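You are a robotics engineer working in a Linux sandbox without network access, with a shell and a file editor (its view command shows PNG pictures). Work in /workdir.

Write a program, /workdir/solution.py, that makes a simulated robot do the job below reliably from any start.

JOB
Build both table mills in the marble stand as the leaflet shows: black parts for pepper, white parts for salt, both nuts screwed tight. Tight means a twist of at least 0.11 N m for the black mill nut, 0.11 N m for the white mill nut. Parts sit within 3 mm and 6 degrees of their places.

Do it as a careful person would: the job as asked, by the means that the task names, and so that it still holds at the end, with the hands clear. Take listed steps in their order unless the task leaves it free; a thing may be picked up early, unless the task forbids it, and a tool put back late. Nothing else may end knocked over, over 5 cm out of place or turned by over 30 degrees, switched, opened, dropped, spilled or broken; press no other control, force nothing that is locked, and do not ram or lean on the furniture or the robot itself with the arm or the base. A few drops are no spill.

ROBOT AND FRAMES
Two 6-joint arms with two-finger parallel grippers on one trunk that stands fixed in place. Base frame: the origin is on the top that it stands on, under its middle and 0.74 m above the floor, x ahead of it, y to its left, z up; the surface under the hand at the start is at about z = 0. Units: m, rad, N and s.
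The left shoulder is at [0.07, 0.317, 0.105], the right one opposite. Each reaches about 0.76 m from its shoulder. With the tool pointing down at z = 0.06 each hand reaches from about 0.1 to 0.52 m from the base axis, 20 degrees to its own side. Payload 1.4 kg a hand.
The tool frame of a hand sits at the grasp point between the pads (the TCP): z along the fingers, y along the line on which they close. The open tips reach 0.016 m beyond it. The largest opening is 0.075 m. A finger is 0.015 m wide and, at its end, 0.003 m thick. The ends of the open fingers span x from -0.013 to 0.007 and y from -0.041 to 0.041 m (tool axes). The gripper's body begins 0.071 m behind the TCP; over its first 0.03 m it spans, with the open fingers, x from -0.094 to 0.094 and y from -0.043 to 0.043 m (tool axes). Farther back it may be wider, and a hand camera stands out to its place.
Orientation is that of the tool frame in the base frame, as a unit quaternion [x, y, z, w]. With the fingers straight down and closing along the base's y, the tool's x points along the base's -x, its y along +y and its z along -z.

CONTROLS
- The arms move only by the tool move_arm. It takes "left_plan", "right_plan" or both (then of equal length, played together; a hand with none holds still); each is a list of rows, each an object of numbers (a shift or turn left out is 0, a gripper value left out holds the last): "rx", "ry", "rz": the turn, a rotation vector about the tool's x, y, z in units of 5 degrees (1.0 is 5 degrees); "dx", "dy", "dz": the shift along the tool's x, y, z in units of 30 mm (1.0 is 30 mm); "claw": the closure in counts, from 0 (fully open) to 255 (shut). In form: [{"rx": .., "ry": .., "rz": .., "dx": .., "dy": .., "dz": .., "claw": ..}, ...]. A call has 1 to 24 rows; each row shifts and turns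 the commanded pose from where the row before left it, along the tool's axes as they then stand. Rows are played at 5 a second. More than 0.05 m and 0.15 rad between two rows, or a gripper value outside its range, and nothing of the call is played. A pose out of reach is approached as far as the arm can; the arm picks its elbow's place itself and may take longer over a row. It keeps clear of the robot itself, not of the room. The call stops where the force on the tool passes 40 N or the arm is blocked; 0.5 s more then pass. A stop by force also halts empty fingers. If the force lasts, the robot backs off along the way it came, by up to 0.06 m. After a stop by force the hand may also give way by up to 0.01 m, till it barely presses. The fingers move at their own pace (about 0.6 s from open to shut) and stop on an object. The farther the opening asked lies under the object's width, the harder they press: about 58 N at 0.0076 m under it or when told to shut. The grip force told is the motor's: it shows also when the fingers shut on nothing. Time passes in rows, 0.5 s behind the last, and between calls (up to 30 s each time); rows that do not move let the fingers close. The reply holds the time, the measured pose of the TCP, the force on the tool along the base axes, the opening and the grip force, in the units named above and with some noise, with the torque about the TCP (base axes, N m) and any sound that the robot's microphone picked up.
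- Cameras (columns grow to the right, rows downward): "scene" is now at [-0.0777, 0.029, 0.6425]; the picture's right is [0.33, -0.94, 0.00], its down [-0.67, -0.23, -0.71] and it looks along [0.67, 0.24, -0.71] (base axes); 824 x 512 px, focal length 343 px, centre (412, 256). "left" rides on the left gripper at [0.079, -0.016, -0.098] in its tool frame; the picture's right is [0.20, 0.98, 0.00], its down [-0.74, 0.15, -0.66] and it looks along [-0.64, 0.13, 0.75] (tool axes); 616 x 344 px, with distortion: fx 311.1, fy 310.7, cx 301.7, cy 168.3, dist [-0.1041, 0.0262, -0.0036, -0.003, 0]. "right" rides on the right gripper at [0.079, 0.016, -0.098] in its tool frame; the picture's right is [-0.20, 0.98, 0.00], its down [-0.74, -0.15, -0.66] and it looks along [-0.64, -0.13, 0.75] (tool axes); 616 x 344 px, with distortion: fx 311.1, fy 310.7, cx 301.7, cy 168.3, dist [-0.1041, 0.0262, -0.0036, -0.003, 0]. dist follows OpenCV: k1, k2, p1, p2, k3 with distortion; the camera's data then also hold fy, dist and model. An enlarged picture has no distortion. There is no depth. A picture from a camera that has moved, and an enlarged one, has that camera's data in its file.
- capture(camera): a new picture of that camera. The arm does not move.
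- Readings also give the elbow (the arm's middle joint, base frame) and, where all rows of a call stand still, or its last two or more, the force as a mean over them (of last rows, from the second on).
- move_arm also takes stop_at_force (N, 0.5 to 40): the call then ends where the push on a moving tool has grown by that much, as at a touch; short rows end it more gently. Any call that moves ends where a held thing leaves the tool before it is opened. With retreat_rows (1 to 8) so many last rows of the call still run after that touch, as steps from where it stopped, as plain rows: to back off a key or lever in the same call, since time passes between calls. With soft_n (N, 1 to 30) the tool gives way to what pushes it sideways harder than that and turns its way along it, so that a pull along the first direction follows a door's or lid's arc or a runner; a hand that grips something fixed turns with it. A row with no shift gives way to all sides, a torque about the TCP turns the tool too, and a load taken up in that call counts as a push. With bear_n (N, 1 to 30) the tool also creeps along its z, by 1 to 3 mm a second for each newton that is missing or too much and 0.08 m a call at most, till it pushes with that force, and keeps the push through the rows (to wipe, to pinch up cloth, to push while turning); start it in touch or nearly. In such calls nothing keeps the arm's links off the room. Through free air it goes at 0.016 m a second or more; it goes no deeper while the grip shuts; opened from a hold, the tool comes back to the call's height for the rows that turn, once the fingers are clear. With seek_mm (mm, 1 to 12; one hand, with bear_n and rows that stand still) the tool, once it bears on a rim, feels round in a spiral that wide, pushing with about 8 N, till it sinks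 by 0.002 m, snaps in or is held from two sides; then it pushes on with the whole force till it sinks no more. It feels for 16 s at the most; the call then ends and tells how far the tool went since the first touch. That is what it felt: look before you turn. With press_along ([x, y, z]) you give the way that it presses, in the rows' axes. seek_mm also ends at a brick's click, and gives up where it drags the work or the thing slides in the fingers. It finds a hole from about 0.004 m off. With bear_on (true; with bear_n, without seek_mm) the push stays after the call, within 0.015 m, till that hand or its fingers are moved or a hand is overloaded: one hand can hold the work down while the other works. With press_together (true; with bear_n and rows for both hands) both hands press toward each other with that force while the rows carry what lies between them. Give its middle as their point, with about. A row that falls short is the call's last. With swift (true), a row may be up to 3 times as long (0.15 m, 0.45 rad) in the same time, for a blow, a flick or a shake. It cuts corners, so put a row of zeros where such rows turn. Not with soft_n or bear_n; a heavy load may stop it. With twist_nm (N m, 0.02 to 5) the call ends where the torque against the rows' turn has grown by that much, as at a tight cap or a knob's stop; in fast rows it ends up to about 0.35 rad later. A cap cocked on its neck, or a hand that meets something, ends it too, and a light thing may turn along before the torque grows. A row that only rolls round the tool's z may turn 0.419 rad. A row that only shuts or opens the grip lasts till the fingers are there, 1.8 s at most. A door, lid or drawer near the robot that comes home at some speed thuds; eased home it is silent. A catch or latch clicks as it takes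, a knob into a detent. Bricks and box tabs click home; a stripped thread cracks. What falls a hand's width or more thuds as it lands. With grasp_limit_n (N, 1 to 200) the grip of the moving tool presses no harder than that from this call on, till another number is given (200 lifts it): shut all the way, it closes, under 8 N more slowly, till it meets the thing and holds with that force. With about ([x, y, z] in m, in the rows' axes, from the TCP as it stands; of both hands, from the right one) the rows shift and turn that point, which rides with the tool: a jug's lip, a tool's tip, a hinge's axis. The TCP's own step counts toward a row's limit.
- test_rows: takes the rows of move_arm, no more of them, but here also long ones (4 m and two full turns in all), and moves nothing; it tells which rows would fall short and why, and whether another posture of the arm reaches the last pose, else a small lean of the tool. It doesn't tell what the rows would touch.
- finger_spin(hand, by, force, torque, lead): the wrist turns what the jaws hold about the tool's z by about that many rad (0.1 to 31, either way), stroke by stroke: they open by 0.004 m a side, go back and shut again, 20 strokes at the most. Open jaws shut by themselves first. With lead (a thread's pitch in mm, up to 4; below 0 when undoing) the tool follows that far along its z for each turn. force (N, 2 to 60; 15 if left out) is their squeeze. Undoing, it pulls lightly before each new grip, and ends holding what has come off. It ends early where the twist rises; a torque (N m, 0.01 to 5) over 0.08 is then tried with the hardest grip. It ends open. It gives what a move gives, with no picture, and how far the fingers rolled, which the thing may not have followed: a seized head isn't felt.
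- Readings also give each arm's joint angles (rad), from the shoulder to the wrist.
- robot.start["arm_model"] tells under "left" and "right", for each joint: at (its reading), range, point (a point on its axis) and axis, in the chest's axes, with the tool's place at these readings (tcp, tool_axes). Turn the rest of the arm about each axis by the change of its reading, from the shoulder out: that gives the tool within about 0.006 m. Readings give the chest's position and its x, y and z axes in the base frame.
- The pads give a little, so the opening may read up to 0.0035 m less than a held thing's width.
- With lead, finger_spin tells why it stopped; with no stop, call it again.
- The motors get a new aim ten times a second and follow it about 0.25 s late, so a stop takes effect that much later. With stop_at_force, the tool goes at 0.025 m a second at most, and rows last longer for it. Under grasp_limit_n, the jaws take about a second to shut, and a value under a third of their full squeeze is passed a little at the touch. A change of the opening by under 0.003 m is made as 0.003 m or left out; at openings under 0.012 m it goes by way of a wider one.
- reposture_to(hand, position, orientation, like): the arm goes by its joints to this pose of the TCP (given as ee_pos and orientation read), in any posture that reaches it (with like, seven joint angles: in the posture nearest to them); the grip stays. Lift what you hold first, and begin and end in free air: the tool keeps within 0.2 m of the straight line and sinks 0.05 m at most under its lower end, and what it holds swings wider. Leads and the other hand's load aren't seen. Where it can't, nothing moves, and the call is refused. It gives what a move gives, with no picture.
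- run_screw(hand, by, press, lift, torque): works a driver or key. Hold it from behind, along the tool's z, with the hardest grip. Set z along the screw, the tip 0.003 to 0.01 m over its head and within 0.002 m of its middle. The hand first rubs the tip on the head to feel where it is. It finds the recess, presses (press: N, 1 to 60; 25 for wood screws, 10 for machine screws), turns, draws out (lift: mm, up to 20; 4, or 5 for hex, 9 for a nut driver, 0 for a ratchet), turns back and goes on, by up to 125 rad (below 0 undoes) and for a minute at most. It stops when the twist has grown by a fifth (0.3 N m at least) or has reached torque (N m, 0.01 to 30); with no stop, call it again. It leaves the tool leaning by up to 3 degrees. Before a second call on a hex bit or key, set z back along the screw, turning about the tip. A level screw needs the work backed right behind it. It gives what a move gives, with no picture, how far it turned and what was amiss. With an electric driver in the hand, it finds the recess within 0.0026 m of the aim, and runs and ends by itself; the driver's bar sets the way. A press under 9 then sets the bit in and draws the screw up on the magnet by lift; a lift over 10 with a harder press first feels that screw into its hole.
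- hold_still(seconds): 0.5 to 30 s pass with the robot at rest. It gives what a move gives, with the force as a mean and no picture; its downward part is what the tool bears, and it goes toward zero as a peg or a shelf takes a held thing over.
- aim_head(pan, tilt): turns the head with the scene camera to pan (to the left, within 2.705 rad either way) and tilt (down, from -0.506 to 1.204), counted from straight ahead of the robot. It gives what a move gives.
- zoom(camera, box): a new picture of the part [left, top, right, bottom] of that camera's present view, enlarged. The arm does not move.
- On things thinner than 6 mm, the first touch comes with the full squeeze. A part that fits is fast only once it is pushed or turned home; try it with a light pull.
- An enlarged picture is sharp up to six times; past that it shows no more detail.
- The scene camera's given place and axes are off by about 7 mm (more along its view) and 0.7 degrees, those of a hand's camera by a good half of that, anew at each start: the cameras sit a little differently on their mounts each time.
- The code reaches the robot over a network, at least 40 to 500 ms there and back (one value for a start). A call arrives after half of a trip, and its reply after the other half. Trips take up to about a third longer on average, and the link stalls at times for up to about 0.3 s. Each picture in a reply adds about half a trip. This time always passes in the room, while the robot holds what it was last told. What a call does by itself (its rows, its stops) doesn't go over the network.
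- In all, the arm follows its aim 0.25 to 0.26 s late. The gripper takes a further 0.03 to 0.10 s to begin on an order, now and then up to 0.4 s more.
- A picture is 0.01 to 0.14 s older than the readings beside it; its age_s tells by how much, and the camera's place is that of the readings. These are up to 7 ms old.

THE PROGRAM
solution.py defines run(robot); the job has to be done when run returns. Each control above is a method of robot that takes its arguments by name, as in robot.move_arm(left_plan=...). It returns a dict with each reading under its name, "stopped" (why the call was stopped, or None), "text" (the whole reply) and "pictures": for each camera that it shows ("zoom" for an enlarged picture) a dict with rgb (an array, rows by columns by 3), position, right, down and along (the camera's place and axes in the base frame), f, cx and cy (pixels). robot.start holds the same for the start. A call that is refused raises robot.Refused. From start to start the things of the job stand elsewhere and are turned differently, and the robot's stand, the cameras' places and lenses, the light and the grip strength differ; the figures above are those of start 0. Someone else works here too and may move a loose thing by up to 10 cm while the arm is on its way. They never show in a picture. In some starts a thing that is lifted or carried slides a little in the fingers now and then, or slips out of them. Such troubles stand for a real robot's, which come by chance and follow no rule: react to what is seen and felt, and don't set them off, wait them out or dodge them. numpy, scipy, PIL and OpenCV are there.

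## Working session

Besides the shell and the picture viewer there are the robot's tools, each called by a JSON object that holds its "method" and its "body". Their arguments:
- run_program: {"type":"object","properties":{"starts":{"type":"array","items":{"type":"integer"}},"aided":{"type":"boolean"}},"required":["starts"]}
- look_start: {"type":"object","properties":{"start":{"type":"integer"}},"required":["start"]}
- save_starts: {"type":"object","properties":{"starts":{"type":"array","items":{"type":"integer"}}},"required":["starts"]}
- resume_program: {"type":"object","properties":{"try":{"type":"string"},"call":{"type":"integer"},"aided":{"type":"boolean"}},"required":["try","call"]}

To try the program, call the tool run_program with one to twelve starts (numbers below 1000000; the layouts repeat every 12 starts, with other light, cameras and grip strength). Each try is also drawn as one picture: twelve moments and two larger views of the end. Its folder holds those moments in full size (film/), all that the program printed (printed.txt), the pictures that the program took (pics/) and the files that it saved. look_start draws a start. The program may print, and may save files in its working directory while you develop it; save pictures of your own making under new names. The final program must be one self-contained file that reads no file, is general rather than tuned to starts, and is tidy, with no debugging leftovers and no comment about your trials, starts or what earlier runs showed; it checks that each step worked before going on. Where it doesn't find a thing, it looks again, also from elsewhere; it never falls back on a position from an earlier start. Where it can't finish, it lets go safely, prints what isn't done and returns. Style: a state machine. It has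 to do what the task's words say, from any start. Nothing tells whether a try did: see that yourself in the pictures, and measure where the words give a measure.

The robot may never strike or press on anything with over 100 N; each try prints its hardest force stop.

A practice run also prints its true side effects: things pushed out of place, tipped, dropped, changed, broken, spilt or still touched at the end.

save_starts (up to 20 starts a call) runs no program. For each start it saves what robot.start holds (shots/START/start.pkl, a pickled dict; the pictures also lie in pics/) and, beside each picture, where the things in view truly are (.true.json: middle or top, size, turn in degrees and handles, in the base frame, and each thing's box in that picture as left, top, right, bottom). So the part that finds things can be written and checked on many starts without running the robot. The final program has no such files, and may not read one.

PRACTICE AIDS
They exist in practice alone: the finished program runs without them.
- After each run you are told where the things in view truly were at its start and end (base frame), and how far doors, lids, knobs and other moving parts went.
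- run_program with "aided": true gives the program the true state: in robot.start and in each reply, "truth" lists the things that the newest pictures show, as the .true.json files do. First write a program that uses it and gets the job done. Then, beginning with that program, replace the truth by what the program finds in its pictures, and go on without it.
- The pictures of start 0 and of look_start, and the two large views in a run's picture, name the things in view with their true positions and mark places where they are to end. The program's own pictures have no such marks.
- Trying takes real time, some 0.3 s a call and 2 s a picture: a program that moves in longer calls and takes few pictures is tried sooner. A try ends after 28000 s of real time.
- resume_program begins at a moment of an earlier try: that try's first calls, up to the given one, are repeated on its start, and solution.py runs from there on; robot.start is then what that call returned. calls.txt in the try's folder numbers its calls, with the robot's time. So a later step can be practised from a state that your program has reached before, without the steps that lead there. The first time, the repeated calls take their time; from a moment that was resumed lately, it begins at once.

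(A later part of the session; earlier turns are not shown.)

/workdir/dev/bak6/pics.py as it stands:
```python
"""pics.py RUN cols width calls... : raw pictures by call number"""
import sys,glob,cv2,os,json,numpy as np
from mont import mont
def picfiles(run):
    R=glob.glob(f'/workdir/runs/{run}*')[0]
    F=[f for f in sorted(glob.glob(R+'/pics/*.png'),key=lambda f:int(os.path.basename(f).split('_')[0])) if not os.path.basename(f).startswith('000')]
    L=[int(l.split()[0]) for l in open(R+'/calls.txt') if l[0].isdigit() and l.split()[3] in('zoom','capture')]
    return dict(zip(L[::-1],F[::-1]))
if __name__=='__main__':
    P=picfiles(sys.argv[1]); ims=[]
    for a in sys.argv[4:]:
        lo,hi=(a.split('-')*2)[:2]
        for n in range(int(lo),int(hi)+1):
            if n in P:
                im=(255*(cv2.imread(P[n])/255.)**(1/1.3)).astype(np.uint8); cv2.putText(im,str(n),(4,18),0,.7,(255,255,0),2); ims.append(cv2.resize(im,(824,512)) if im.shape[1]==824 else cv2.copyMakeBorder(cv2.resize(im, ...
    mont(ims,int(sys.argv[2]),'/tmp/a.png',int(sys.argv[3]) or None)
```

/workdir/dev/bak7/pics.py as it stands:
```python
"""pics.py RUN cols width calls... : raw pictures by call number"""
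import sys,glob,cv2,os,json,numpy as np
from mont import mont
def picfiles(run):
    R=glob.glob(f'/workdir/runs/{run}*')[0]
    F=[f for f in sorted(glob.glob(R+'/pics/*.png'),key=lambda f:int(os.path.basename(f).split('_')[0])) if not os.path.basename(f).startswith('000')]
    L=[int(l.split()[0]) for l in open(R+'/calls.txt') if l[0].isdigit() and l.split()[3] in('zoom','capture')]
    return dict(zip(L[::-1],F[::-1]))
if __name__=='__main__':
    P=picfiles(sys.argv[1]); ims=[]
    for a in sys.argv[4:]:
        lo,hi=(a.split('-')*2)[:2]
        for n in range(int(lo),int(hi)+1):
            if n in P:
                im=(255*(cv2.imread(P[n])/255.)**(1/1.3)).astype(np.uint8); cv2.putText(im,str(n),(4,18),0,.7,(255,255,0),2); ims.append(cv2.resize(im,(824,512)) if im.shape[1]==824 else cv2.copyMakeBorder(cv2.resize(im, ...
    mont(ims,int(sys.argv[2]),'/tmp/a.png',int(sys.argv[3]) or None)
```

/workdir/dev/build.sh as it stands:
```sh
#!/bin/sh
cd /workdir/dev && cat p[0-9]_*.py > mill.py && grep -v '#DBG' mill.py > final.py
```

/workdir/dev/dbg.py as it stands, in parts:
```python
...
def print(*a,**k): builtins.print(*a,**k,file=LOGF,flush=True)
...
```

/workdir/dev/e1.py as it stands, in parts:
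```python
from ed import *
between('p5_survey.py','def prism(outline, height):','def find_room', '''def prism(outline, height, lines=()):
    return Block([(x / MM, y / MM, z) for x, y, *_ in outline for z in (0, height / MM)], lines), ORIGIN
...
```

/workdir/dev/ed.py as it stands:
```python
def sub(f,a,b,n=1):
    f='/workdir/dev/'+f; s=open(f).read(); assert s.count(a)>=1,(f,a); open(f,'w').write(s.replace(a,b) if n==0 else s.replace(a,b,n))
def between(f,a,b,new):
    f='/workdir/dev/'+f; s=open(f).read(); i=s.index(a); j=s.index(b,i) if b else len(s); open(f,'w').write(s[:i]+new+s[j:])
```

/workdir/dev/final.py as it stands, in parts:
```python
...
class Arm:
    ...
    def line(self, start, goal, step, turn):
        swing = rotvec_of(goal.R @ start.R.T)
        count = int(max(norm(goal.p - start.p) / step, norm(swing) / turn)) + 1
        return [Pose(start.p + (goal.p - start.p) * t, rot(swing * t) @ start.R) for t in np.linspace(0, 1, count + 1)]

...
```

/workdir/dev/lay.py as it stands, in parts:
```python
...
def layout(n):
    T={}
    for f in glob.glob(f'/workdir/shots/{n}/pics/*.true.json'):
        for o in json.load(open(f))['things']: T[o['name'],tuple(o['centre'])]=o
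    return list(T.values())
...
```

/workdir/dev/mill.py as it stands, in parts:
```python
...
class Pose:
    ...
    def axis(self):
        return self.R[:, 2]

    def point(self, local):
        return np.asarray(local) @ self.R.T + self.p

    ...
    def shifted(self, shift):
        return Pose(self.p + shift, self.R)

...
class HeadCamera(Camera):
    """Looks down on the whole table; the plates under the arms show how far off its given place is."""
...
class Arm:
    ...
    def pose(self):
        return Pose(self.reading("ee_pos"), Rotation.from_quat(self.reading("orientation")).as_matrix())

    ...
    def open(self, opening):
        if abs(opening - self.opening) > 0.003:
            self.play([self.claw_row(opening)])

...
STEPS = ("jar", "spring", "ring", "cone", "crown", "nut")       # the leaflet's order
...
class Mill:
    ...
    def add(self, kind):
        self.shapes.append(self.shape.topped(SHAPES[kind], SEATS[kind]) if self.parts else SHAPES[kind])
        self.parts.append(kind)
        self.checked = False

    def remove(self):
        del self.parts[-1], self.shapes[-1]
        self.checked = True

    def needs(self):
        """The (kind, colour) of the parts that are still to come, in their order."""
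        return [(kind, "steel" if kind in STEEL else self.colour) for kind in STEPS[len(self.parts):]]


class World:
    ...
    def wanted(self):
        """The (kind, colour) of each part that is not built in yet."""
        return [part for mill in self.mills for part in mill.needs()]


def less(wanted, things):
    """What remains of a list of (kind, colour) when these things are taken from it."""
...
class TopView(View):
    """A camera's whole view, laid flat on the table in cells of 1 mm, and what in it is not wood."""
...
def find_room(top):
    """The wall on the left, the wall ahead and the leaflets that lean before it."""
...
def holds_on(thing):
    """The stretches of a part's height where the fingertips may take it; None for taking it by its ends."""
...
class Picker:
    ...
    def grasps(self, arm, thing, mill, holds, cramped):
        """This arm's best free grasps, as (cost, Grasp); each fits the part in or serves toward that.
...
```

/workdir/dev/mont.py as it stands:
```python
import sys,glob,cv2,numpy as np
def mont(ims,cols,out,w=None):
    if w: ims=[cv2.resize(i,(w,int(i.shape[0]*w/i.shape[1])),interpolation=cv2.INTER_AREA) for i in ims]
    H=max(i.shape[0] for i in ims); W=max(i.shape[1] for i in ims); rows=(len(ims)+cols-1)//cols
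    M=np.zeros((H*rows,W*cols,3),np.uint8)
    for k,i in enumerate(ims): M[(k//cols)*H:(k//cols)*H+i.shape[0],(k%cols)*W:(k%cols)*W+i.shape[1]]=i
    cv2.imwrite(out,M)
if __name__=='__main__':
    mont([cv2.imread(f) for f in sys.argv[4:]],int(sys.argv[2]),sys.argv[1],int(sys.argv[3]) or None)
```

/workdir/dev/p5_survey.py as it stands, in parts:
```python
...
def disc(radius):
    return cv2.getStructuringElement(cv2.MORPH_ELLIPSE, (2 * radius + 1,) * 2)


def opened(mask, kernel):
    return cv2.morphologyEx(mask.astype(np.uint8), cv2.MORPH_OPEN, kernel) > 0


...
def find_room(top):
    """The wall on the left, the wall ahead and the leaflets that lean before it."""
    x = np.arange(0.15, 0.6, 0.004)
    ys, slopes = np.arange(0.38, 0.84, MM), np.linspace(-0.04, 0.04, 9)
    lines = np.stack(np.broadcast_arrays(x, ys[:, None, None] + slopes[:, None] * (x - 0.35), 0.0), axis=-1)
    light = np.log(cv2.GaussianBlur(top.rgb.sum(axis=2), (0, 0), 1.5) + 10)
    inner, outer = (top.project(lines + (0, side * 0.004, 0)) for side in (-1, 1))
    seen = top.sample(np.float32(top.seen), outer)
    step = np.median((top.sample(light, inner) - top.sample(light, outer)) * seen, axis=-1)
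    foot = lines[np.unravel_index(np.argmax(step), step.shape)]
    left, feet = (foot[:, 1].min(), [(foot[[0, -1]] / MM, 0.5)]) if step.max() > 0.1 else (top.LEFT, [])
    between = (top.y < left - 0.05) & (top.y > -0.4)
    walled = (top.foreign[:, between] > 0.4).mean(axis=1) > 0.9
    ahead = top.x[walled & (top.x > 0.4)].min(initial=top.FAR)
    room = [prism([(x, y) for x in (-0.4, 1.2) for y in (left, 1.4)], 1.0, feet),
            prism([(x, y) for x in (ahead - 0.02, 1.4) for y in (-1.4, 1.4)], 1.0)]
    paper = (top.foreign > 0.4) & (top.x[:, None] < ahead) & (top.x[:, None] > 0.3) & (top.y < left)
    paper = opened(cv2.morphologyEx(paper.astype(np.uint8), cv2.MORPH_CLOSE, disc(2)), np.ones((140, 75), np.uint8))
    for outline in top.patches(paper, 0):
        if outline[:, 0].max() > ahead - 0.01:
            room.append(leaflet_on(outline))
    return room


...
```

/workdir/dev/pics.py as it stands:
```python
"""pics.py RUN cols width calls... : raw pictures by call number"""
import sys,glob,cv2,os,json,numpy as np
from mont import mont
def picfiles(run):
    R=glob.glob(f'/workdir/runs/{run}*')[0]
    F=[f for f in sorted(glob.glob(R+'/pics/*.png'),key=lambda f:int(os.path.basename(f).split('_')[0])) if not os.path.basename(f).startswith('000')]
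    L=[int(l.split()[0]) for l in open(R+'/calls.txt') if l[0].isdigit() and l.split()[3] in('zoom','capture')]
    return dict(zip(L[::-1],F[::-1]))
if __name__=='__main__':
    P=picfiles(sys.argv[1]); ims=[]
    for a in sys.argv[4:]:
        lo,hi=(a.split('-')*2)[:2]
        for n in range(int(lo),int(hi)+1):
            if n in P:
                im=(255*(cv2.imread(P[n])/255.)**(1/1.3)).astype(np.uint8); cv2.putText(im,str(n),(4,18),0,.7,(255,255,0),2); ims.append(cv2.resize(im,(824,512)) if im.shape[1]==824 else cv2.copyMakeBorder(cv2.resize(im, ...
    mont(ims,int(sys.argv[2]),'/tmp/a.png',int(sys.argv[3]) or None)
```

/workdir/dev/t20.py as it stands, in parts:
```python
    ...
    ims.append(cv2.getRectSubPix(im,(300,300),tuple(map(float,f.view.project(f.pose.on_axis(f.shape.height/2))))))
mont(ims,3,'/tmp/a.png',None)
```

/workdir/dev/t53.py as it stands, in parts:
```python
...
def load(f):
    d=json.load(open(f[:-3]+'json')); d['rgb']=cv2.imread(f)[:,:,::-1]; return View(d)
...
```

```bash
cd /workdir/dev; cat lay.py | head -20; cat > first.py <<'E'
"""first survey of any try, from its pictures"""
import glob,json,os,cv2,numpy as np,mill
from mill import *
from pics import picfiles
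class FakeLink:
    def __init__(o,run,n=12):
        o.P=picfiles(run); o.n=n
    def call(o,control,**a):
        if control=='aim_head': return {}
        f=o.P[o.n]; o.n+=1
        d=json.load(open(f[:-3]+'json')); d['rgb']=cv2.imread(f)[...,::-1].copy()
        return {'pictures':{'zoom':d,'scene':d}}
def first(run):
    h=HeadCamera(FakeLink(run)); return h,TopView(h,3)
def runs():
    return [os.path.basename(r) for k in ('025','027','030','031','032','034','036','039','042','046') for r in sorted(glob.glob(f'/workdir/runs/{k}_start*'),key=lambda r:int(r.split('start')[1]))]
E
cat ../runs/046_start109/pics/015_zoom.json | head -c 600; cat > t59.py <<'E'
from first import *
import lay,sys
np.set_printoptions(precision=3,suppress=True,linewidth=200)
R=sorted(runs(),key=lambda r:(int(r.split('start')[1])%12,r)); last=None
for r in R:
    s=int(r.split('start')[1])
    if s%12!=last:
        last=s%12; L=[o for o in lay.layout(s%12) if 'leaflet' in o['name']]
        print('L',last,[(round(o['centre'][0]-.0965,3),round(o['centre'][1]-.21,3),round(o['centre'][1]+.21,3),round(o['yaw'])) for o in L])
    try: h,top=first(r+'/'[:0])
    except Exception as e: print(r,repr(e)); continue
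    room=find_room(top)
    print('  ',r,'left',round((room[0][1].point(room[0][0].corners))[:,1].min(),3),'ahead',round((room[1][1].point(room[1][0].corners))[:,0].min(),3),[s.corners[[0,4],:2].ravel() for s,p in room[2:]],flush=True)
E
sed -i "s#glob.glob(f'/workdir/runs/{run}\*')\[0\]#sorted(glob.glob(f'/workdir/runs/{run}*'),key=len)[0]#" pics.py; timeout 560 python t59.py
```

```text
import json,glob,numpy as np
def layout(n):
    T={}
    for f in glob.glob(f'/workdir/shots/{n}/pics/*.true.json'):
        for o in json.load(open(f))['things']: T[o['name'],tuple(o['centre'])]=o
    return list(T.values())
if __name__=='__main__':
    ab={'marble mill stand':'ST','peppercorn jar':'Jb','rock salt jar':'Jw','mill spring':'sp','black grinding ring':'Rb','white grinding ring':'Rw','black grinding cone':'Cb','white grinding cone':'Cw','steel mill crown':'cr','black mill nut':'Nb','white mill nut':'Nw','mill parts board':'BD','leaflet':'LF','bar rest':'bar','black thumb nut':'tn'}
    for n in range(12):
        L=sorted(layout(n),key=lambda o:ab.get(o['name'],'zz'))
        print(n,' '.join(f"{ab[o['name']]}({o['centre'][0]:.2f},{o['centre'][1]:.2f}{','+str(int(o['yaw'])) if ab[o['name']] in ('ST','BD','LF') else ''}{' z%.3f'%o['foot_top_z'][0] if abs(o['foot_top_z'][0])>.002 else ''}{' T%d'%o['tilt'] if o['tilt']>3 else ''})" for o in L if o['name'] in ab), {o['name'] for o in L if o['name'] not in ab}-{'red crossbar','funnel bridge'})
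{"position": [-0.0867, 0.0111, 0.625], "right": [0.1503, -0.9886, 0.0], "down": [-0.8316, -0.1264, -0.5408], "along": [0.5347, 0.0813, -0.8411], "f": 727.8, "cx": 363.0, "cy": -12.1, "age_s": 0.042}L 0 []
027_start0 KeyError(13)
030_start12 KeyError(13)
032_start36 KeyError(13)
   036_start48 left 0.631 ahead 0.718 [array([ 0.53 , -1.01 ,  0.537, -0.345]), array([ 0.536, -0.005,  0.549,  0.43 ])]
   046_start108 left 0.629 ahead 0.716 [array([ 0.53 , -1.01 ,  0.537, -0.344]), array([ 0.536, -0.005,  0.545,  0.427])]
L 1 []
027_start1 KeyError(13)
034_start37 KeyError(13)
   036_start49 left 0.68 ahead 0.672 [array([ 0.482, -0.978,  0.489, -0.296]), array([0.492, 0.012, 0.496, 0.445])]
   039_start61 left 0.68 ahead 0.67 [array([ 0.49 , -1.009,  0.485, -0.522]), array([ 0.484, -0.813,  0.484, -0.294]), array([0.492, 0.013, 0.496, 0.446])]
   046_start109 left 0.679 ahead 0.488 []
L 2 []
025_start2 KeyError(13)
027_start2 KeyError(13)
032_start38 KeyError(13)
   036_start50 left 0.681 ahead 0.664 [array([ 0.484, -1.01 ,  0.484, -0.294]), array([0.476, 0.055, 0.476, 0.486])]
   039_start62 left 0.68 ahead 0.664 [array([ 0.484, -1.01 ,  0.484, -0.517]), array([ 0.488, -0.808,  0.483, -0.293]), array([0.476, 0.055, 0.476, 0.486])]
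   046_start110 left 0.679 ahead 0.664 [array([ 0.48 , -1.004,  0.48 , -0.293]), array([0.476, 0.055, 0.476, 0.486])]
L 3 []
030_start15 KeyError(13)
031_start27 KeyError(13)
034_start39 KeyError(13)
   036_start39 left 0.627 ahead 0.711 [array([ 0.53 , -1.01 ,  0.534, -0.572]), array([ 0.541, -0.866,  0.531, -0.343]), array([ 0.541, -0.03 ,  0.528,  0.399])]
   039_start63 left 0.631 ahead 0.718 [array([ 0.532, -1.01 ,  0.532, -0.572]), array([ 0.532, -0.865,  0.532, -0.342]), array([ 0.541, -0.029,  0.532,  0.403])]
   046_start111 left 0.631 ahead 0.713 [array([ 0.526, -1.01 ,  0.533, -0.342]), array([ 0.541, -0.031,  0.528,  0.399])]
L 4 []
030_start16 KeyError(13)
031_start28 KeyError(13)
034_start40 KeyError(13)
   039_start64 left 0.528 ahead 0.71 [array([ 0.532, -1.01 ,  0.532, -0.442]), array([ 0.518, -0.09 ,  0.527,  0.34 ])]
   042_start100 left 0.531 ahead 0.723 [array([ 0.536, -1.01 ,  0.536, -0.448]), array([ 0.526, -0.092,  0.535,  0.343])]
   046_start112 left 0.529 ahead 0.715 [array([ 0.532, -1.009,  0.532, -0.444]), array([ 0.517, -0.091,  0.53 ,  0.341])]
L 5 []
030_start17 KeyError(13)
031_start29 KeyError(13)
034_start41 KeyError(13)
   042_start101 left 0.577 ahead 0.66 [array([ 0.486, -1.01 ,  0.48 , -0.391]), array([ 0.441, -0.164,  0.449,  0.265])]
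   046_start113 left 0.583 ahead 0.672 [array([ 0.478, -1.01 ,  0.484, -0.394]), array([ 0.443, -0.167,  0.456,  0.268])]
L 6 []
027_start6 KeyError(13)
034_start42 KeyError(13)
   036_start54 left 0.429 ahead 0.718 [array([ 0.536, -1.01 ,  0.536, -0.548]), array([ 0.535, -0.146,  0.538,  0.219])]
   039_start66 left 0.43 ahead 0.714 [array([ 0.54 , -1.009,  0.531, -0.544]), array([ 0.535, -0.149,  0.538,  0.218])]
   042_start102 left 0.428 ahead 0.708 [array([ 0.536, -1.006,  0.527, -0.54 ]), array([ 0.531, -0.148,  0.534,  0.216])]
   046_start114 left 0.429 ahead 0.538 []
L 7 []
030_start19 KeyError(13)
031_start31 KeyError(13)
034_start43 KeyError(13)
   042_start103 left 0.429 ahead 0.662 [array([ 0.487, -0.957,  0.479, -0.542]), array([ 0.48 , -0.215,  0.48 ,  0.214])]
   046_start115 left 0.429 ahead 0.66 [array([ 0.48 , -1.01 ,  0.48 , -0.542]), array([ 0.48 , -0.215,  0.48 ,  0.214])]
L 8 []
030_start20 KeyError(13)
034_start44 KeyError(13)
   036_start56 left 0.478 ahead 0.719 [array([ 0.536, -1.01 ,  0.536, -0.497]), array([ 0.54 , -0.151,  0.54 , -0.018]), array([ 0.54 , -0.011,  0.543,  0.281])]
   039_start68 left 0.48 ahead 0.711 [array([ 0.528, -1.01 ,  0.528, -0.491]), array([ 0.532, -0.148,  0.535, -0.02 ]), array([ 0.536, -0.013,  0.539,  0.28 ])]
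   042_start104 left 0.479 ahead 0.718 [array([ 0.538, -0.988,  0.533, -0.496]), array([ 0.537, -0.151,  0.54 , -0.018]), array([ 0.54 , -0.01 ,  0.543,  0.281])]
   046_start116 left 0.478 ahead 0.708 [array([ 0.528, -1.01 ,  0.528, -0.49 ]), array([ 0.533, -0.148,  0.532, -0.016]), array([ 0.536, -0.009,  0.536,  0.28 ])]
L 9 [(0.48, -0.063, 0.357, -89)]
025_start9 KeyError(13)
034_start45 KeyError(13)
   036_start57 left 0.577 ahead 0.666 [array([ 0.484, -1.01 ,  0.484, -0.395]), array([ 0.489, -0.066,  0.484,  0.365])]
   039_start69 left 0.582 ahead 0.666 [array([ 0.486, -1.01 ,  0.482, -0.628]), array([ 0.479, -0.921,  0.484, -0.393]), array([ 0.489, -0.066,  0.484,  0.365])]
   042_start105 left 0.577 ahead 0.666 [array([ 0.484, -0.972,  0.484, -0.395]), array([ 0.489, -0.066,  0.484,  0.365])]
L 10 []
025_start10 KeyError(13)
034_start46 KeyError(13)
   036_start58 left 0.629 ahead 0.712 [array([ 0.532, -1.01 ,  0.532, -0.343]), array([ 0.532, -0.011,  0.532,  0.418])]
   042_start106 left 0.632 ahead 0.712 [array([ 0.526, -1.01 ,  0.533, -0.342]), array([ 0.532, -0.011,  0.536,  0.421])]
L 11 []
034_start47 KeyError(12)
   036_start47 left 0.633 ahead 0.714 [array([ 0.532, -1.01 ,  0.532, -0.343]), array([ 0.536, -0.015,  0.54 ,  0.417])]
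   039_start71 left 0.631 ahead 0.719 [array([ 0.536, -1.009,  0.536, -0.345]), array([ 0.54 , -0.015,  0.544,  0.419])]
   042_start107 left 0.63 ahead 0.708 [array([ 0.528, -1.01 ,  0.528, -0.34 ]), array([ 0.532, -0.014,  0.536,  0.416])]
```

```bash
cd /workdir/dev; cat > t60.py <<'E'
from first import *
from mont import mont
import sys
ims=[]
for r in sys.argv[1:]:
    h,top=first(r)
    im=(255*(np.clip(top.rgb,0,255)[...,::-1]/255)**.7).astype(np.uint8)[:520]; f=np.repeat((top.foreign[:520]*255).astype(np.uint8)[...,None],3,2)
    room=find_room(top); left=room[0][1].point(room[0][0].corners)[:,1].min()
    between=(top.y<left-.05)&(top.y>-.4); w=(top.foreign[:,between]>.4).mean(1)
    for i in range(520): cv2.line(f,(0,i),(int(w[i]*150),i),(0,0,255) if w[i]>.9 else (0,255,0),1)
    ims+=[im,f]
mont(ims,2,'/tmp/a.png',960)
E
python t60.py 046_start109 046_start114 046_start113 042_start104 036_start54
```

```text
(no output)
```

View /tmp/a.png

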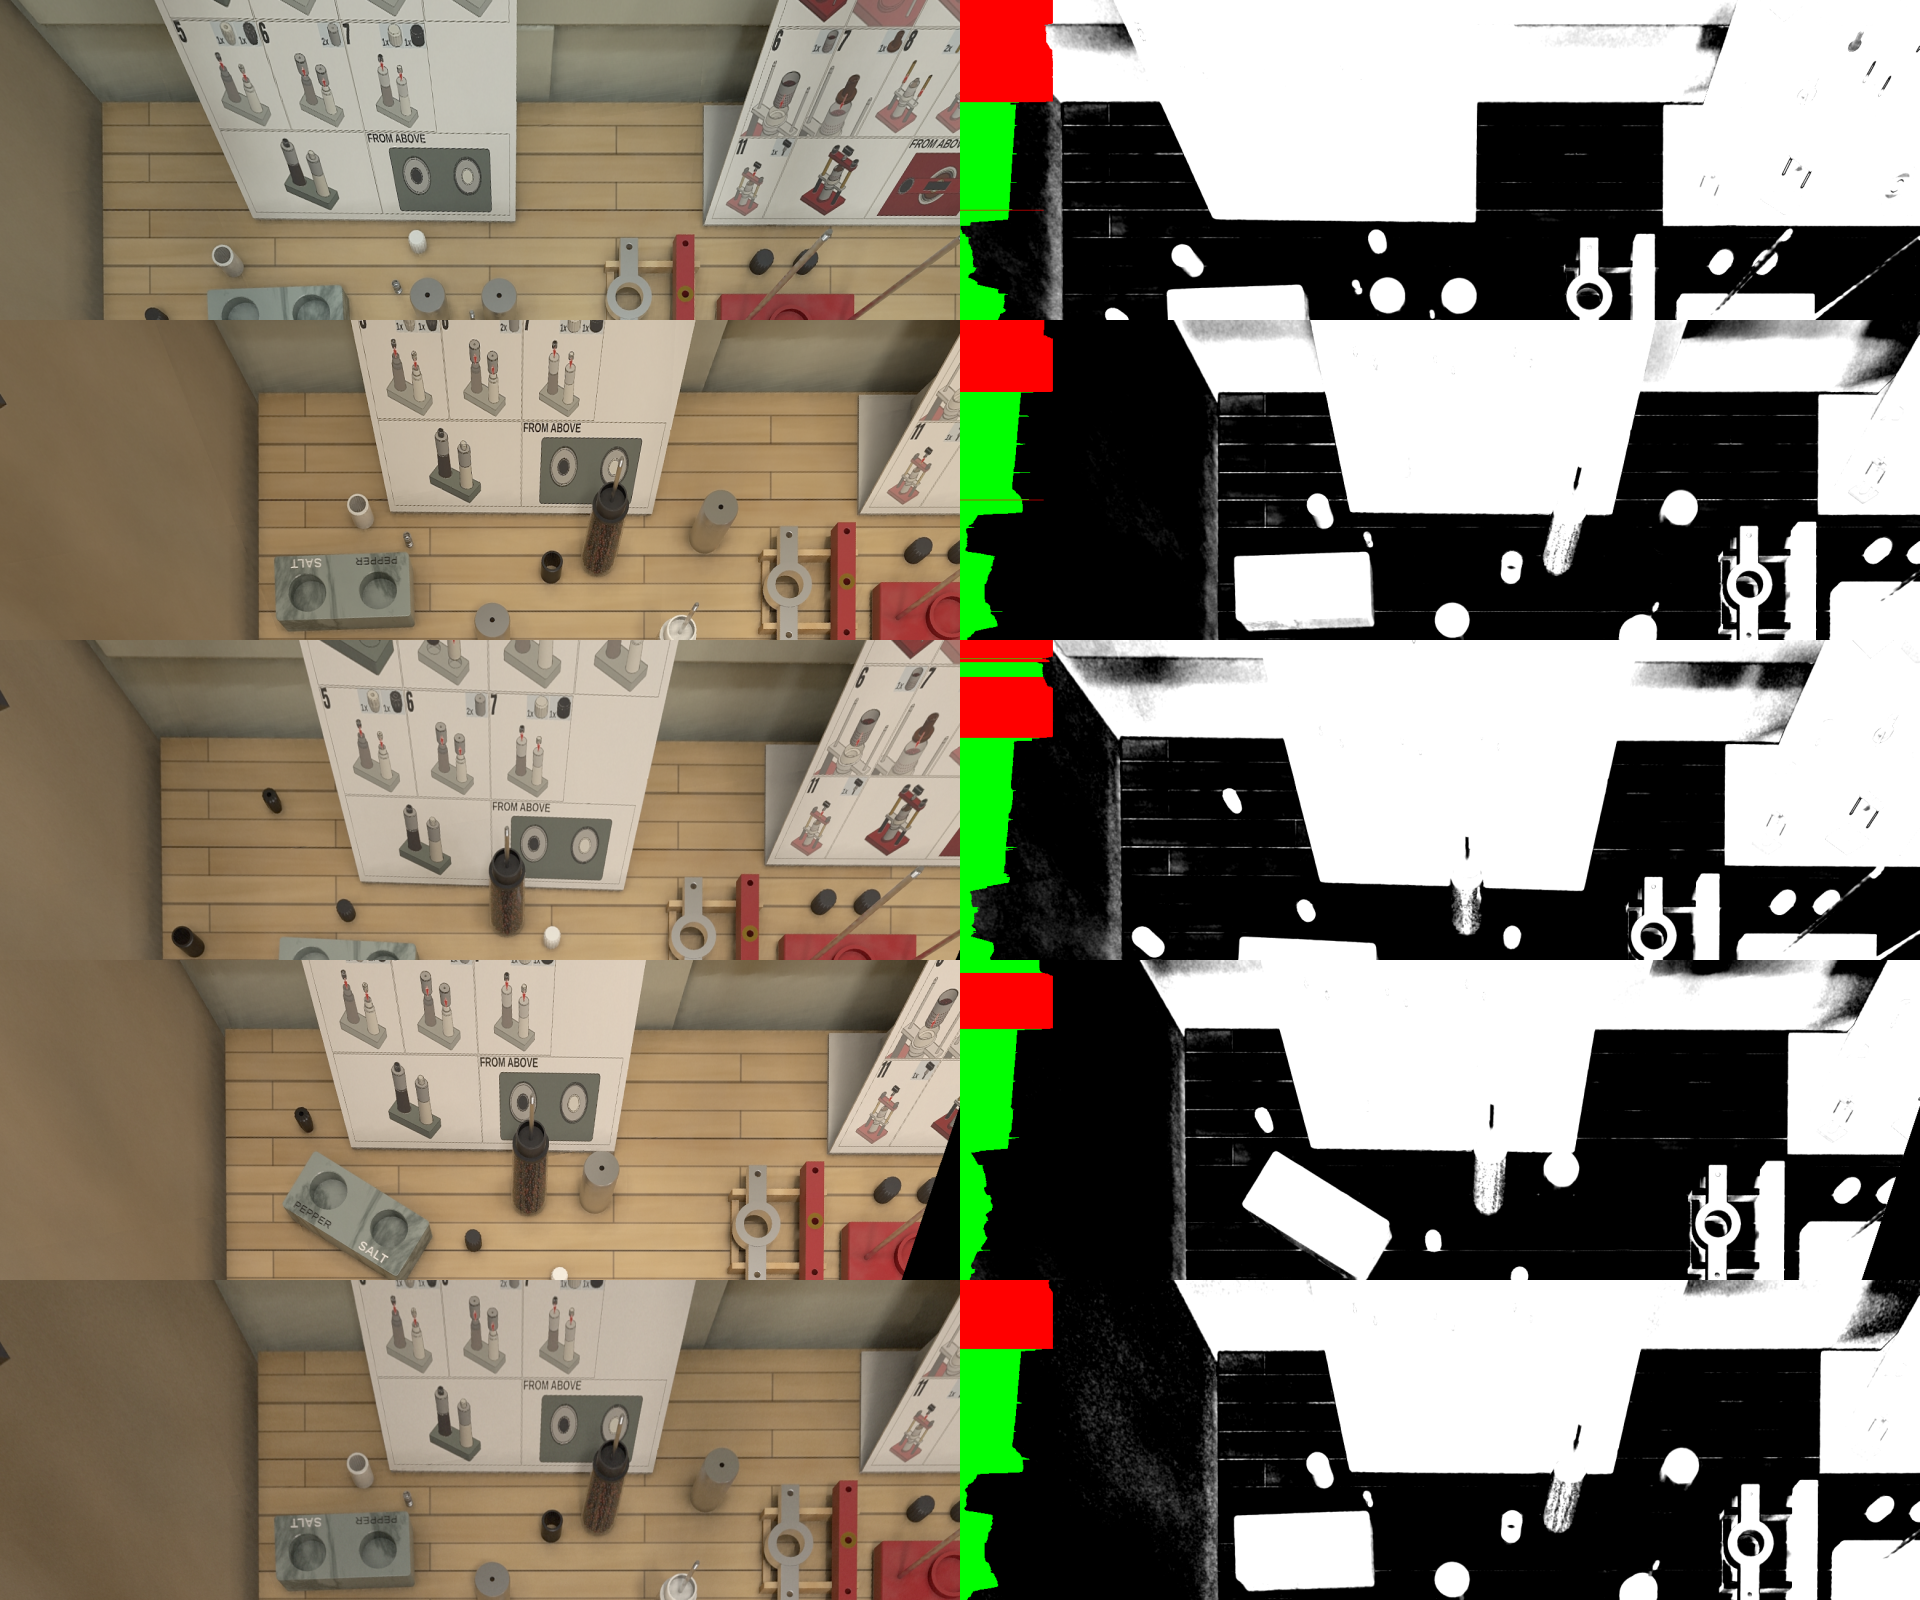

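```bash
cd /workdir/dev; cat > /tmp/e.py <<'E'
from ed import *
sub('p5_survey.py','''    walled = (top.foreign[:, between] > 0.4).mean(axis=1) > 0.9
    ahead = top.x[walled & (top.x > 0.4)].min(initial=top.FAR)
''','''    walled = opened((top.foreign[:, between] > 0.4).mean(axis=1) > 0.85, np.ones((21, 1), np.uint8)).ravel()
    ahead = top.x[walled & (top.x > 0.4)].min(initial=top.FAR)
''')
sub('p5_survey.py','cv2.MORPH_CLOSE, disc(2)), np.ones((140, 75)','cv2.MORPH_CLOSE, disc(6)), np.ones((140, 75)')
E
PYTHONPATH=. python /tmp/e.py; sh build.sh; sed -n 95,102p p5_survey.py; sed -i "s/('025','027','030','031','032','034','036','039','042','046')/('036','039','042','046')/" first.py; timeout 560 python t59.py | sed 's/array//g; s/  */ /g'
```

```text
def disc(radius):
    return cv2.getStructuringElement(cv2.MORPH_ELLIPSE, (2 * radius + 1,) * 2)


def opened(mask, kernel):
    return cv2.morphologyEx(mask.astype(np.uint8), cv2.MORPH_OPEN, kernel) > 0


L 0 []
 036_start48 left 0.631 ahead 0.718 [([ 0.53 , -1.01 , 0.537, -0.345]), ([ 0.536, -0.005, 0.549, 0.432])]
 046_start108 left 0.629 ahead 0.715 [([ 0.53 , -1.01 , 0.537, -0.344]), ([ 0.536, -0.005, 0.545, 0.428])]
L 1 []
 036_start49 left 0.68 ahead 0.672 [([ 0.482, -0.978, 0.489, -0.296]), ([0.492, 0.012, 0.496, 0.445])]
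 039_start61 left 0.68 ahead 0.67 [([ 0.484, -1.009, 0.484, -0.294]), ([0.492, 0.012, 0.496, 0.447])]
 046_start109 left 0.679 ahead 0.664 [([ 0.484, -1.01 , 0.484, -0.292]), ([0.488, 0.013, 0.492, 0.444])]
L 2 []
 036_start50 left 0.681 ahead 0.664 [([ 0.484, -1.01 , 0.484, -0.294]), ([0.473, 0.055, 0.477, 0.487])]
 039_start62 left 0.68 ahead 0.664 [([ 0.484, -1.01 , 0.484, -0.293]), ([0.476, 0.055, 0.476, 0.486])]
 046_start110 left 0.679 ahead 0.664 [([ 0.48 , -1.004, 0.48 , -0.293]), ([0.476, 0.054, 0.476, 0.486])]
L 3 []
 036_start39 left 0.627 ahead 0.711 [([ 0.532, -1.01 , 0.532, -0.343]), ([ 0.541, -0.03 , 0.528, 0.399])]
 039_start63 left 0.631 ahead 0.715 [([ 0.532, -1.01 , 0.532, -0.342]), ([ 0.541, -0.029, 0.532, 0.403])]
 046_start111 left 0.631 ahead 0.71 [([ 0.526, -1.01 , 0.533, -0.342]), ([ 0.541, -0.031, 0.528, 0.399])]
L 4 []
 039_start64 left 0.528 ahead 0.71 [([ 0.532, -1.01 , 0.532, -0.442]), ([ 0.518, -0.09 , 0.527, 0.34 ])]
 042_start100 left 0.531 ahead 0.723 [([ 0.536, -1.01 , 0.536, -0.448]), ([ 0.526, -0.092, 0.535, 0.343])]
 046_start112 left 0.529 ahead 0.715 [([ 0.532, -1.009, 0.532, -0.444]), ([ 0.517, -0.091, 0.53 , 0.341])]
L 5 []
 042_start101 left 0.577 ahead 0.66 [([ 0.486, -1.01 , 0.48 , -0.391]), ([ 0.441, -0.164, 0.449, 0.265])]
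 046_start113 left 0.583 ahead 0.67 [([ 0.478, -1.01 , 0.484, -0.394]), ([ 0.443, -0.167, 0.456, 0.268])]
L 6 []
 036_start54 left 0.429 ahead 0.717 [([ 0.536, -1.01 , 0.536, -0.548]), ([ 0.536, -0.213, 0.536, 0.219])]
 039_start66 left 0.43 ahead 0.714 [([ 0.54 , -1.009, 0.531, -0.544]), ([ 0.534, -0.213, 0.538, 0.218])]
 042_start102 left 0.428 ahead 0.708 [([ 0.536, -1.01 , 0.527, -0.54 ]), ([ 0.53 , -0.211, 0.534, 0.216])]
 046_start114 left 0.429 ahead 0.713 [([ 0.53 , -1.009, 0.535, -0.544]), ([ 0.534, -0.213, 0.538, 0.218])]
L 7 []
 042_start103 left 0.429 ahead 0.662 [([ 0.487, -0.957, 0.479, -0.542]), ([ 0.48 , -0.215, 0.48 , 0.214])]
 046_start115 left 0.429 ahead 0.66 [([ 0.48 , -1.01 , 0.48 , -0.542]), ([ 0.48 , -0.215, 0.48 , 0.214])]
L 8 []
 036_start56 left 0.478 ahead 0.719 [([ 0.536, -1.01 , 0.536, -0.497]), ([ 0.538, -0.151, 0.543, 0.281])]
 039_start68 left 0.48 ahead 0.71 [([ 0.528, -1.01 , 0.528, -0.491]), ([ 0.535, -0.149, 0.539, 0.28 ])]
 042_start104 left 0.479 ahead 0.717 [([ 0.538, -0.988, 0.533, -0.496]), ([ 0.538, -0.151, 0.543, 0.281])]
 046_start116 left 0.478 ahead 0.708 [([ 0.528, -1.01 , 0.528, -0.49 ]), ([ 0.529, -0.148, 0.538, 0.281])]
L 9 [(0.48, -0.063, 0.357, -89)]
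 036_start57 left 0.577 ahead 0.666 [([ 0.484, -1.01 , 0.484, -0.395]), ([ 0.489, -0.066, 0.484, 0.365])]
 039_start69 left 0.582 ahead 0.664 [([ 0.478, -1.01 , 0.484, -0.393]), ([ 0.489, -0.066, 0.484, 0.365])]
 042_start105 left 0.577 ahead 0.666 [([ 0.484, -0.972, 0.484, -0.395]), ([ 0.489, -0.066, 0.484, 0.365])]
L 10 []
 036_start58 left 0.629 ahead 0.712 [([ 0.532, -1.01 , 0.532, -0.343]), ([ 0.532, -0.011, 0.532, 0.418])]
 042_start106 left 0.632 ahead 0.712 [([ 0.526, -1.01 , 0.533, -0.342]), ([ 0.532, -0.011, 0.536, 0.421])]
L 11 []
 036_start47 left 0.633 ahead 0.714 [([ 0.532, -1.01 , 0.532, -0.343]), ([ 0.536, -0.015, 0.54 , 0.417])]
 039_start71 left 0.631 ahead 0.718 [([ 0.536, -1.009, 0.536, -0.345]), ([ 0.54 , -0.015, 0.544, 0.419])]
 042_start107 left 0.63 ahead 0.708 [([ 0.528, -1.01 , 0.528, -0.34 ]), ([ 0.532, -0.014, 0.536, 0.416])]
```

```bash
cd /workdir/dev; cat > t61.py <<'E'
"""how marginal is each part's grasp, per layout"""
import pickle,glob,sys,copy,numpy as np,mill
from mill import *
from first import first
np.set_printoptions(precision=3,suppress=True,linewidth=170)
RUNS={0:'036_start48',1:'036_start49',2:'036_start50',3:'036_start39',4:'039_start64',5:'034_start41',6:'036_start54',7:'034_start43',8:'036_start56',9:'036_start57',10:'036_start58',11:'036_start47'}
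ROOM={5:'046_start113',7:'046_start115'}
rng=np.random.default_rng(0)
for L in map(int,sys.argv[1:]):
    r=RUNS[L]; S=sorted(glob.glob(f'/workdir/runs/{r}/snap/*.pkl'),key=lambda f:int(f.split('/')[-1][:-4]))
    j=pickle.load(open(S[0],'rb')); w=j.world; w.room=find_room(first(ROOM.get(L,r))[1])
    print('L',L,'lack',less(w.wanted(),w.loose),flush=True)
    for kind in STEPS:
        for m in sorted(w.mills,key=lambda m:-m.well[1]):
            T=[t for t in w.loose if t.label==m.needs()[0]]
            if T:
                t=T[0]; p0=t.pose; out=[]
                for k in range(3):
                    t.pose=p0.shifted(rng.normal(0,.004,3)*(1,1,0)*(k>0))
                    G=[(c,g,cr) for a in j.crew.arms for h in holds_on(t) for cr in (False,True) for c,g in j.picker.grasps(a,t,m,h,cr)]
                    if not G: out.append((99,'NONE')); continue
                    c,g,cr=min(G,key=lambda o:o[0])
                    out.append((c,f"{c:.1f} {g.arm.name[0]}{'C' if cr else ''} lean{np.arccos(-g.pose.axis[2]):.2f} n{len(G)}"))
                if max(o[0] for o in out)>1.3 and any(' r ' not in o[1] or o[0]>2.6 for o in out): print('   ',t,p0.p[:2],' | '.join(o[1] for o in out),flush=True)
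                w.loose.remove(t)
            m.add(kind)
E
(timeout 570 python t61.py 0 1 2 3 4 5 > /tmp/o1.txt 2>&1 &); timeout 570 python t61.py 6 7 8 9 10 11 > /tmp/o2.txt 2>&1; sleep 5; cat /tmp/o1.txt /tmp/o2.txt
```

```text
L 0 lack []
    white ring [0.581 0.471] 1.5 l lean0.65 n32 | 1.4 l lean0.65 n32 | 1.2 l lean0.65 n34
L 1 lack []
    white jar [0.147 0.179] 1.2 l lean0.50 n35 | 1.3 l lean0.50 n37 | 1.7 l lean0.51 n34
    white ring [0.419 0.473] 0.7 l lean0.37 n60 | 0.6 l lean0.37 n60 | 1.4 l lean0.37 n60
L 2 lack [('nut', 'black'), ('spring', 'steel')]
    black ring [0.276 0.626] 1.3 l lean0.62 n35 | 1.9 lC lean0.69 n31 | 1.3 l lean0.62 n34
L 3 lack []
    steel spring [0.452 0.375] 2.1 lC lean0.36 n48 | 2.1 lC lean0.40 n39 | 2.2 lC lean0.36 n46
    black nut [0.345 0.577] 1.5 l lean0.65 n36 | 1.4 l lean0.65 n37 | 1.8 lC lean0.49 n31
L 4 lack []
    white ring [0.157 0.236] 2.4 lC lean0.42 n65 | 2.8 lC lean0.45 n63 | 2.3 lC lean0.37 n67
    black cone [0.436 0.351] 1.2 l lean0.34 n60 | 1.5 lC lean0.33 n59 | 1.1 l lean0.30 n60
L 5 lack []
    black ring [0.35  0.533] 1.3 l lean0.60 n35 | 1.3 l lean0.60 n33 | 1.4 l lean0.61 n33
L 6 lack []
    white ring [0.528 0.259] 1.3 l lean0.52 n42 | 1.4 l lean0.53 n34 | 1.1 l lean0.41 n38
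    white cone [0.105 0.143] 1.3 lC lean0.35 n97 | 1.1 l lean0.40 n100 | 1.2 l lean0.42 n100
    black nut [0.139 0.238] 3.1 lC lean0.27 n61 | 3.0 lC lean0.25 n61 | 3.2 lC lean0.27 n60
L 7 lack []
    black cone [0.246 0.371] 1.2 l lean0.63 n38 | 1.2 l lean0.62 n37 | 1.4 l lean0.64 n35
    white cone [ 0.297 -0.298] 1.4 lC lean0.70 n90 | 1.5 lC lean0.72 n90 | 1.6 r lean0.35 n90
L 8 lack []
    steel spring [0.189 0.265] 2.3 l lean0.36 n99 | 2.4 l lean0.36 n88 | 2.3 l lean0.36 n101
    steel spring [0.272 0.055] 2.1 r lean0.65 n71 | 3.2 rC lean0.80 n49 | 2.1 r lean0.65 n71
L 9 lack [('ring', 'white')]
    steel crown [ 0.498 -0.124] 1.7 lC lean0.69 n90 | 1.7 lC lean0.70 n92 | 1.3 l lean0.65 n93
    white nut [0.116 0.21 ] 3.5 lC lean0.30 n61 | 3.4 lC lean0.25 n60 | 4.7 lC lean0.33 n60
L 10 lack []
    steel spring [0.463 0.281] 2.3 lC lean0.35 n37 | 1.7 l lean0.32 n44 | 2.1 l lean0.41 n41
    black ring [0.48  0.347] 1.5 l lean0.33 n51 | 1.9 lC lean0.36 n42 | 1.3 l lean0.34 n54
L 11 lack [('ring', 'white')]
    black nut [0.127 0.202] 2.6 r lean0.65 n72 | 2.2 r lean0.61 n77 | 2.8 lC lean0.16 n67
```

```bash
cd /workdir/dev; cat > cl.sh <<'E'
#!/bin/sh
# cl.sh RUN from to : compact call list
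awk -v a=$2 -v b=$3 '$1>=a&&$1<=b{print $1,$2,$4}' /workdir/runs/$1*/calls.txt | awk '{ if($3!=p){ if(p!="") printf "%s-%s%s ", a, l, substr(p,1,1); a=$1; p=$3; t=$2}; l=$1 } END{print a,l,p}'
E
sh cl.sh 046_start110 150 520
```

```text
150-150z 151-153m 154-155z 156-157m 158-158z 159-159m 160-160t 161-161m 162-163z 164-164t 165-165m 166-166z 167-167m 168-168z 169-169m 170-170z 171-171m 172-172z 173-173m 174-174z 175-176m 177-177z 178-178t 179-180m 181-186z 187-187m 188-190z 191-191m 192-194z 195-195m 196-198z 199-199m 200-202z 203-205m 206-207z 208-209m 210-451z 452-453m 454-482z 483-483m 484-484z 485-485m 486-486t 487-487m 488-489z 490-490t 491-491m 492-492z 493-493m 494-494z 495-495m 496-496z 497-497m 498-498z 499-500m 501-501z 502-502t 503-504m 505-510z 511-511m 512-514z 515-515m 516-518z 519-519m 520 520 zoom
```

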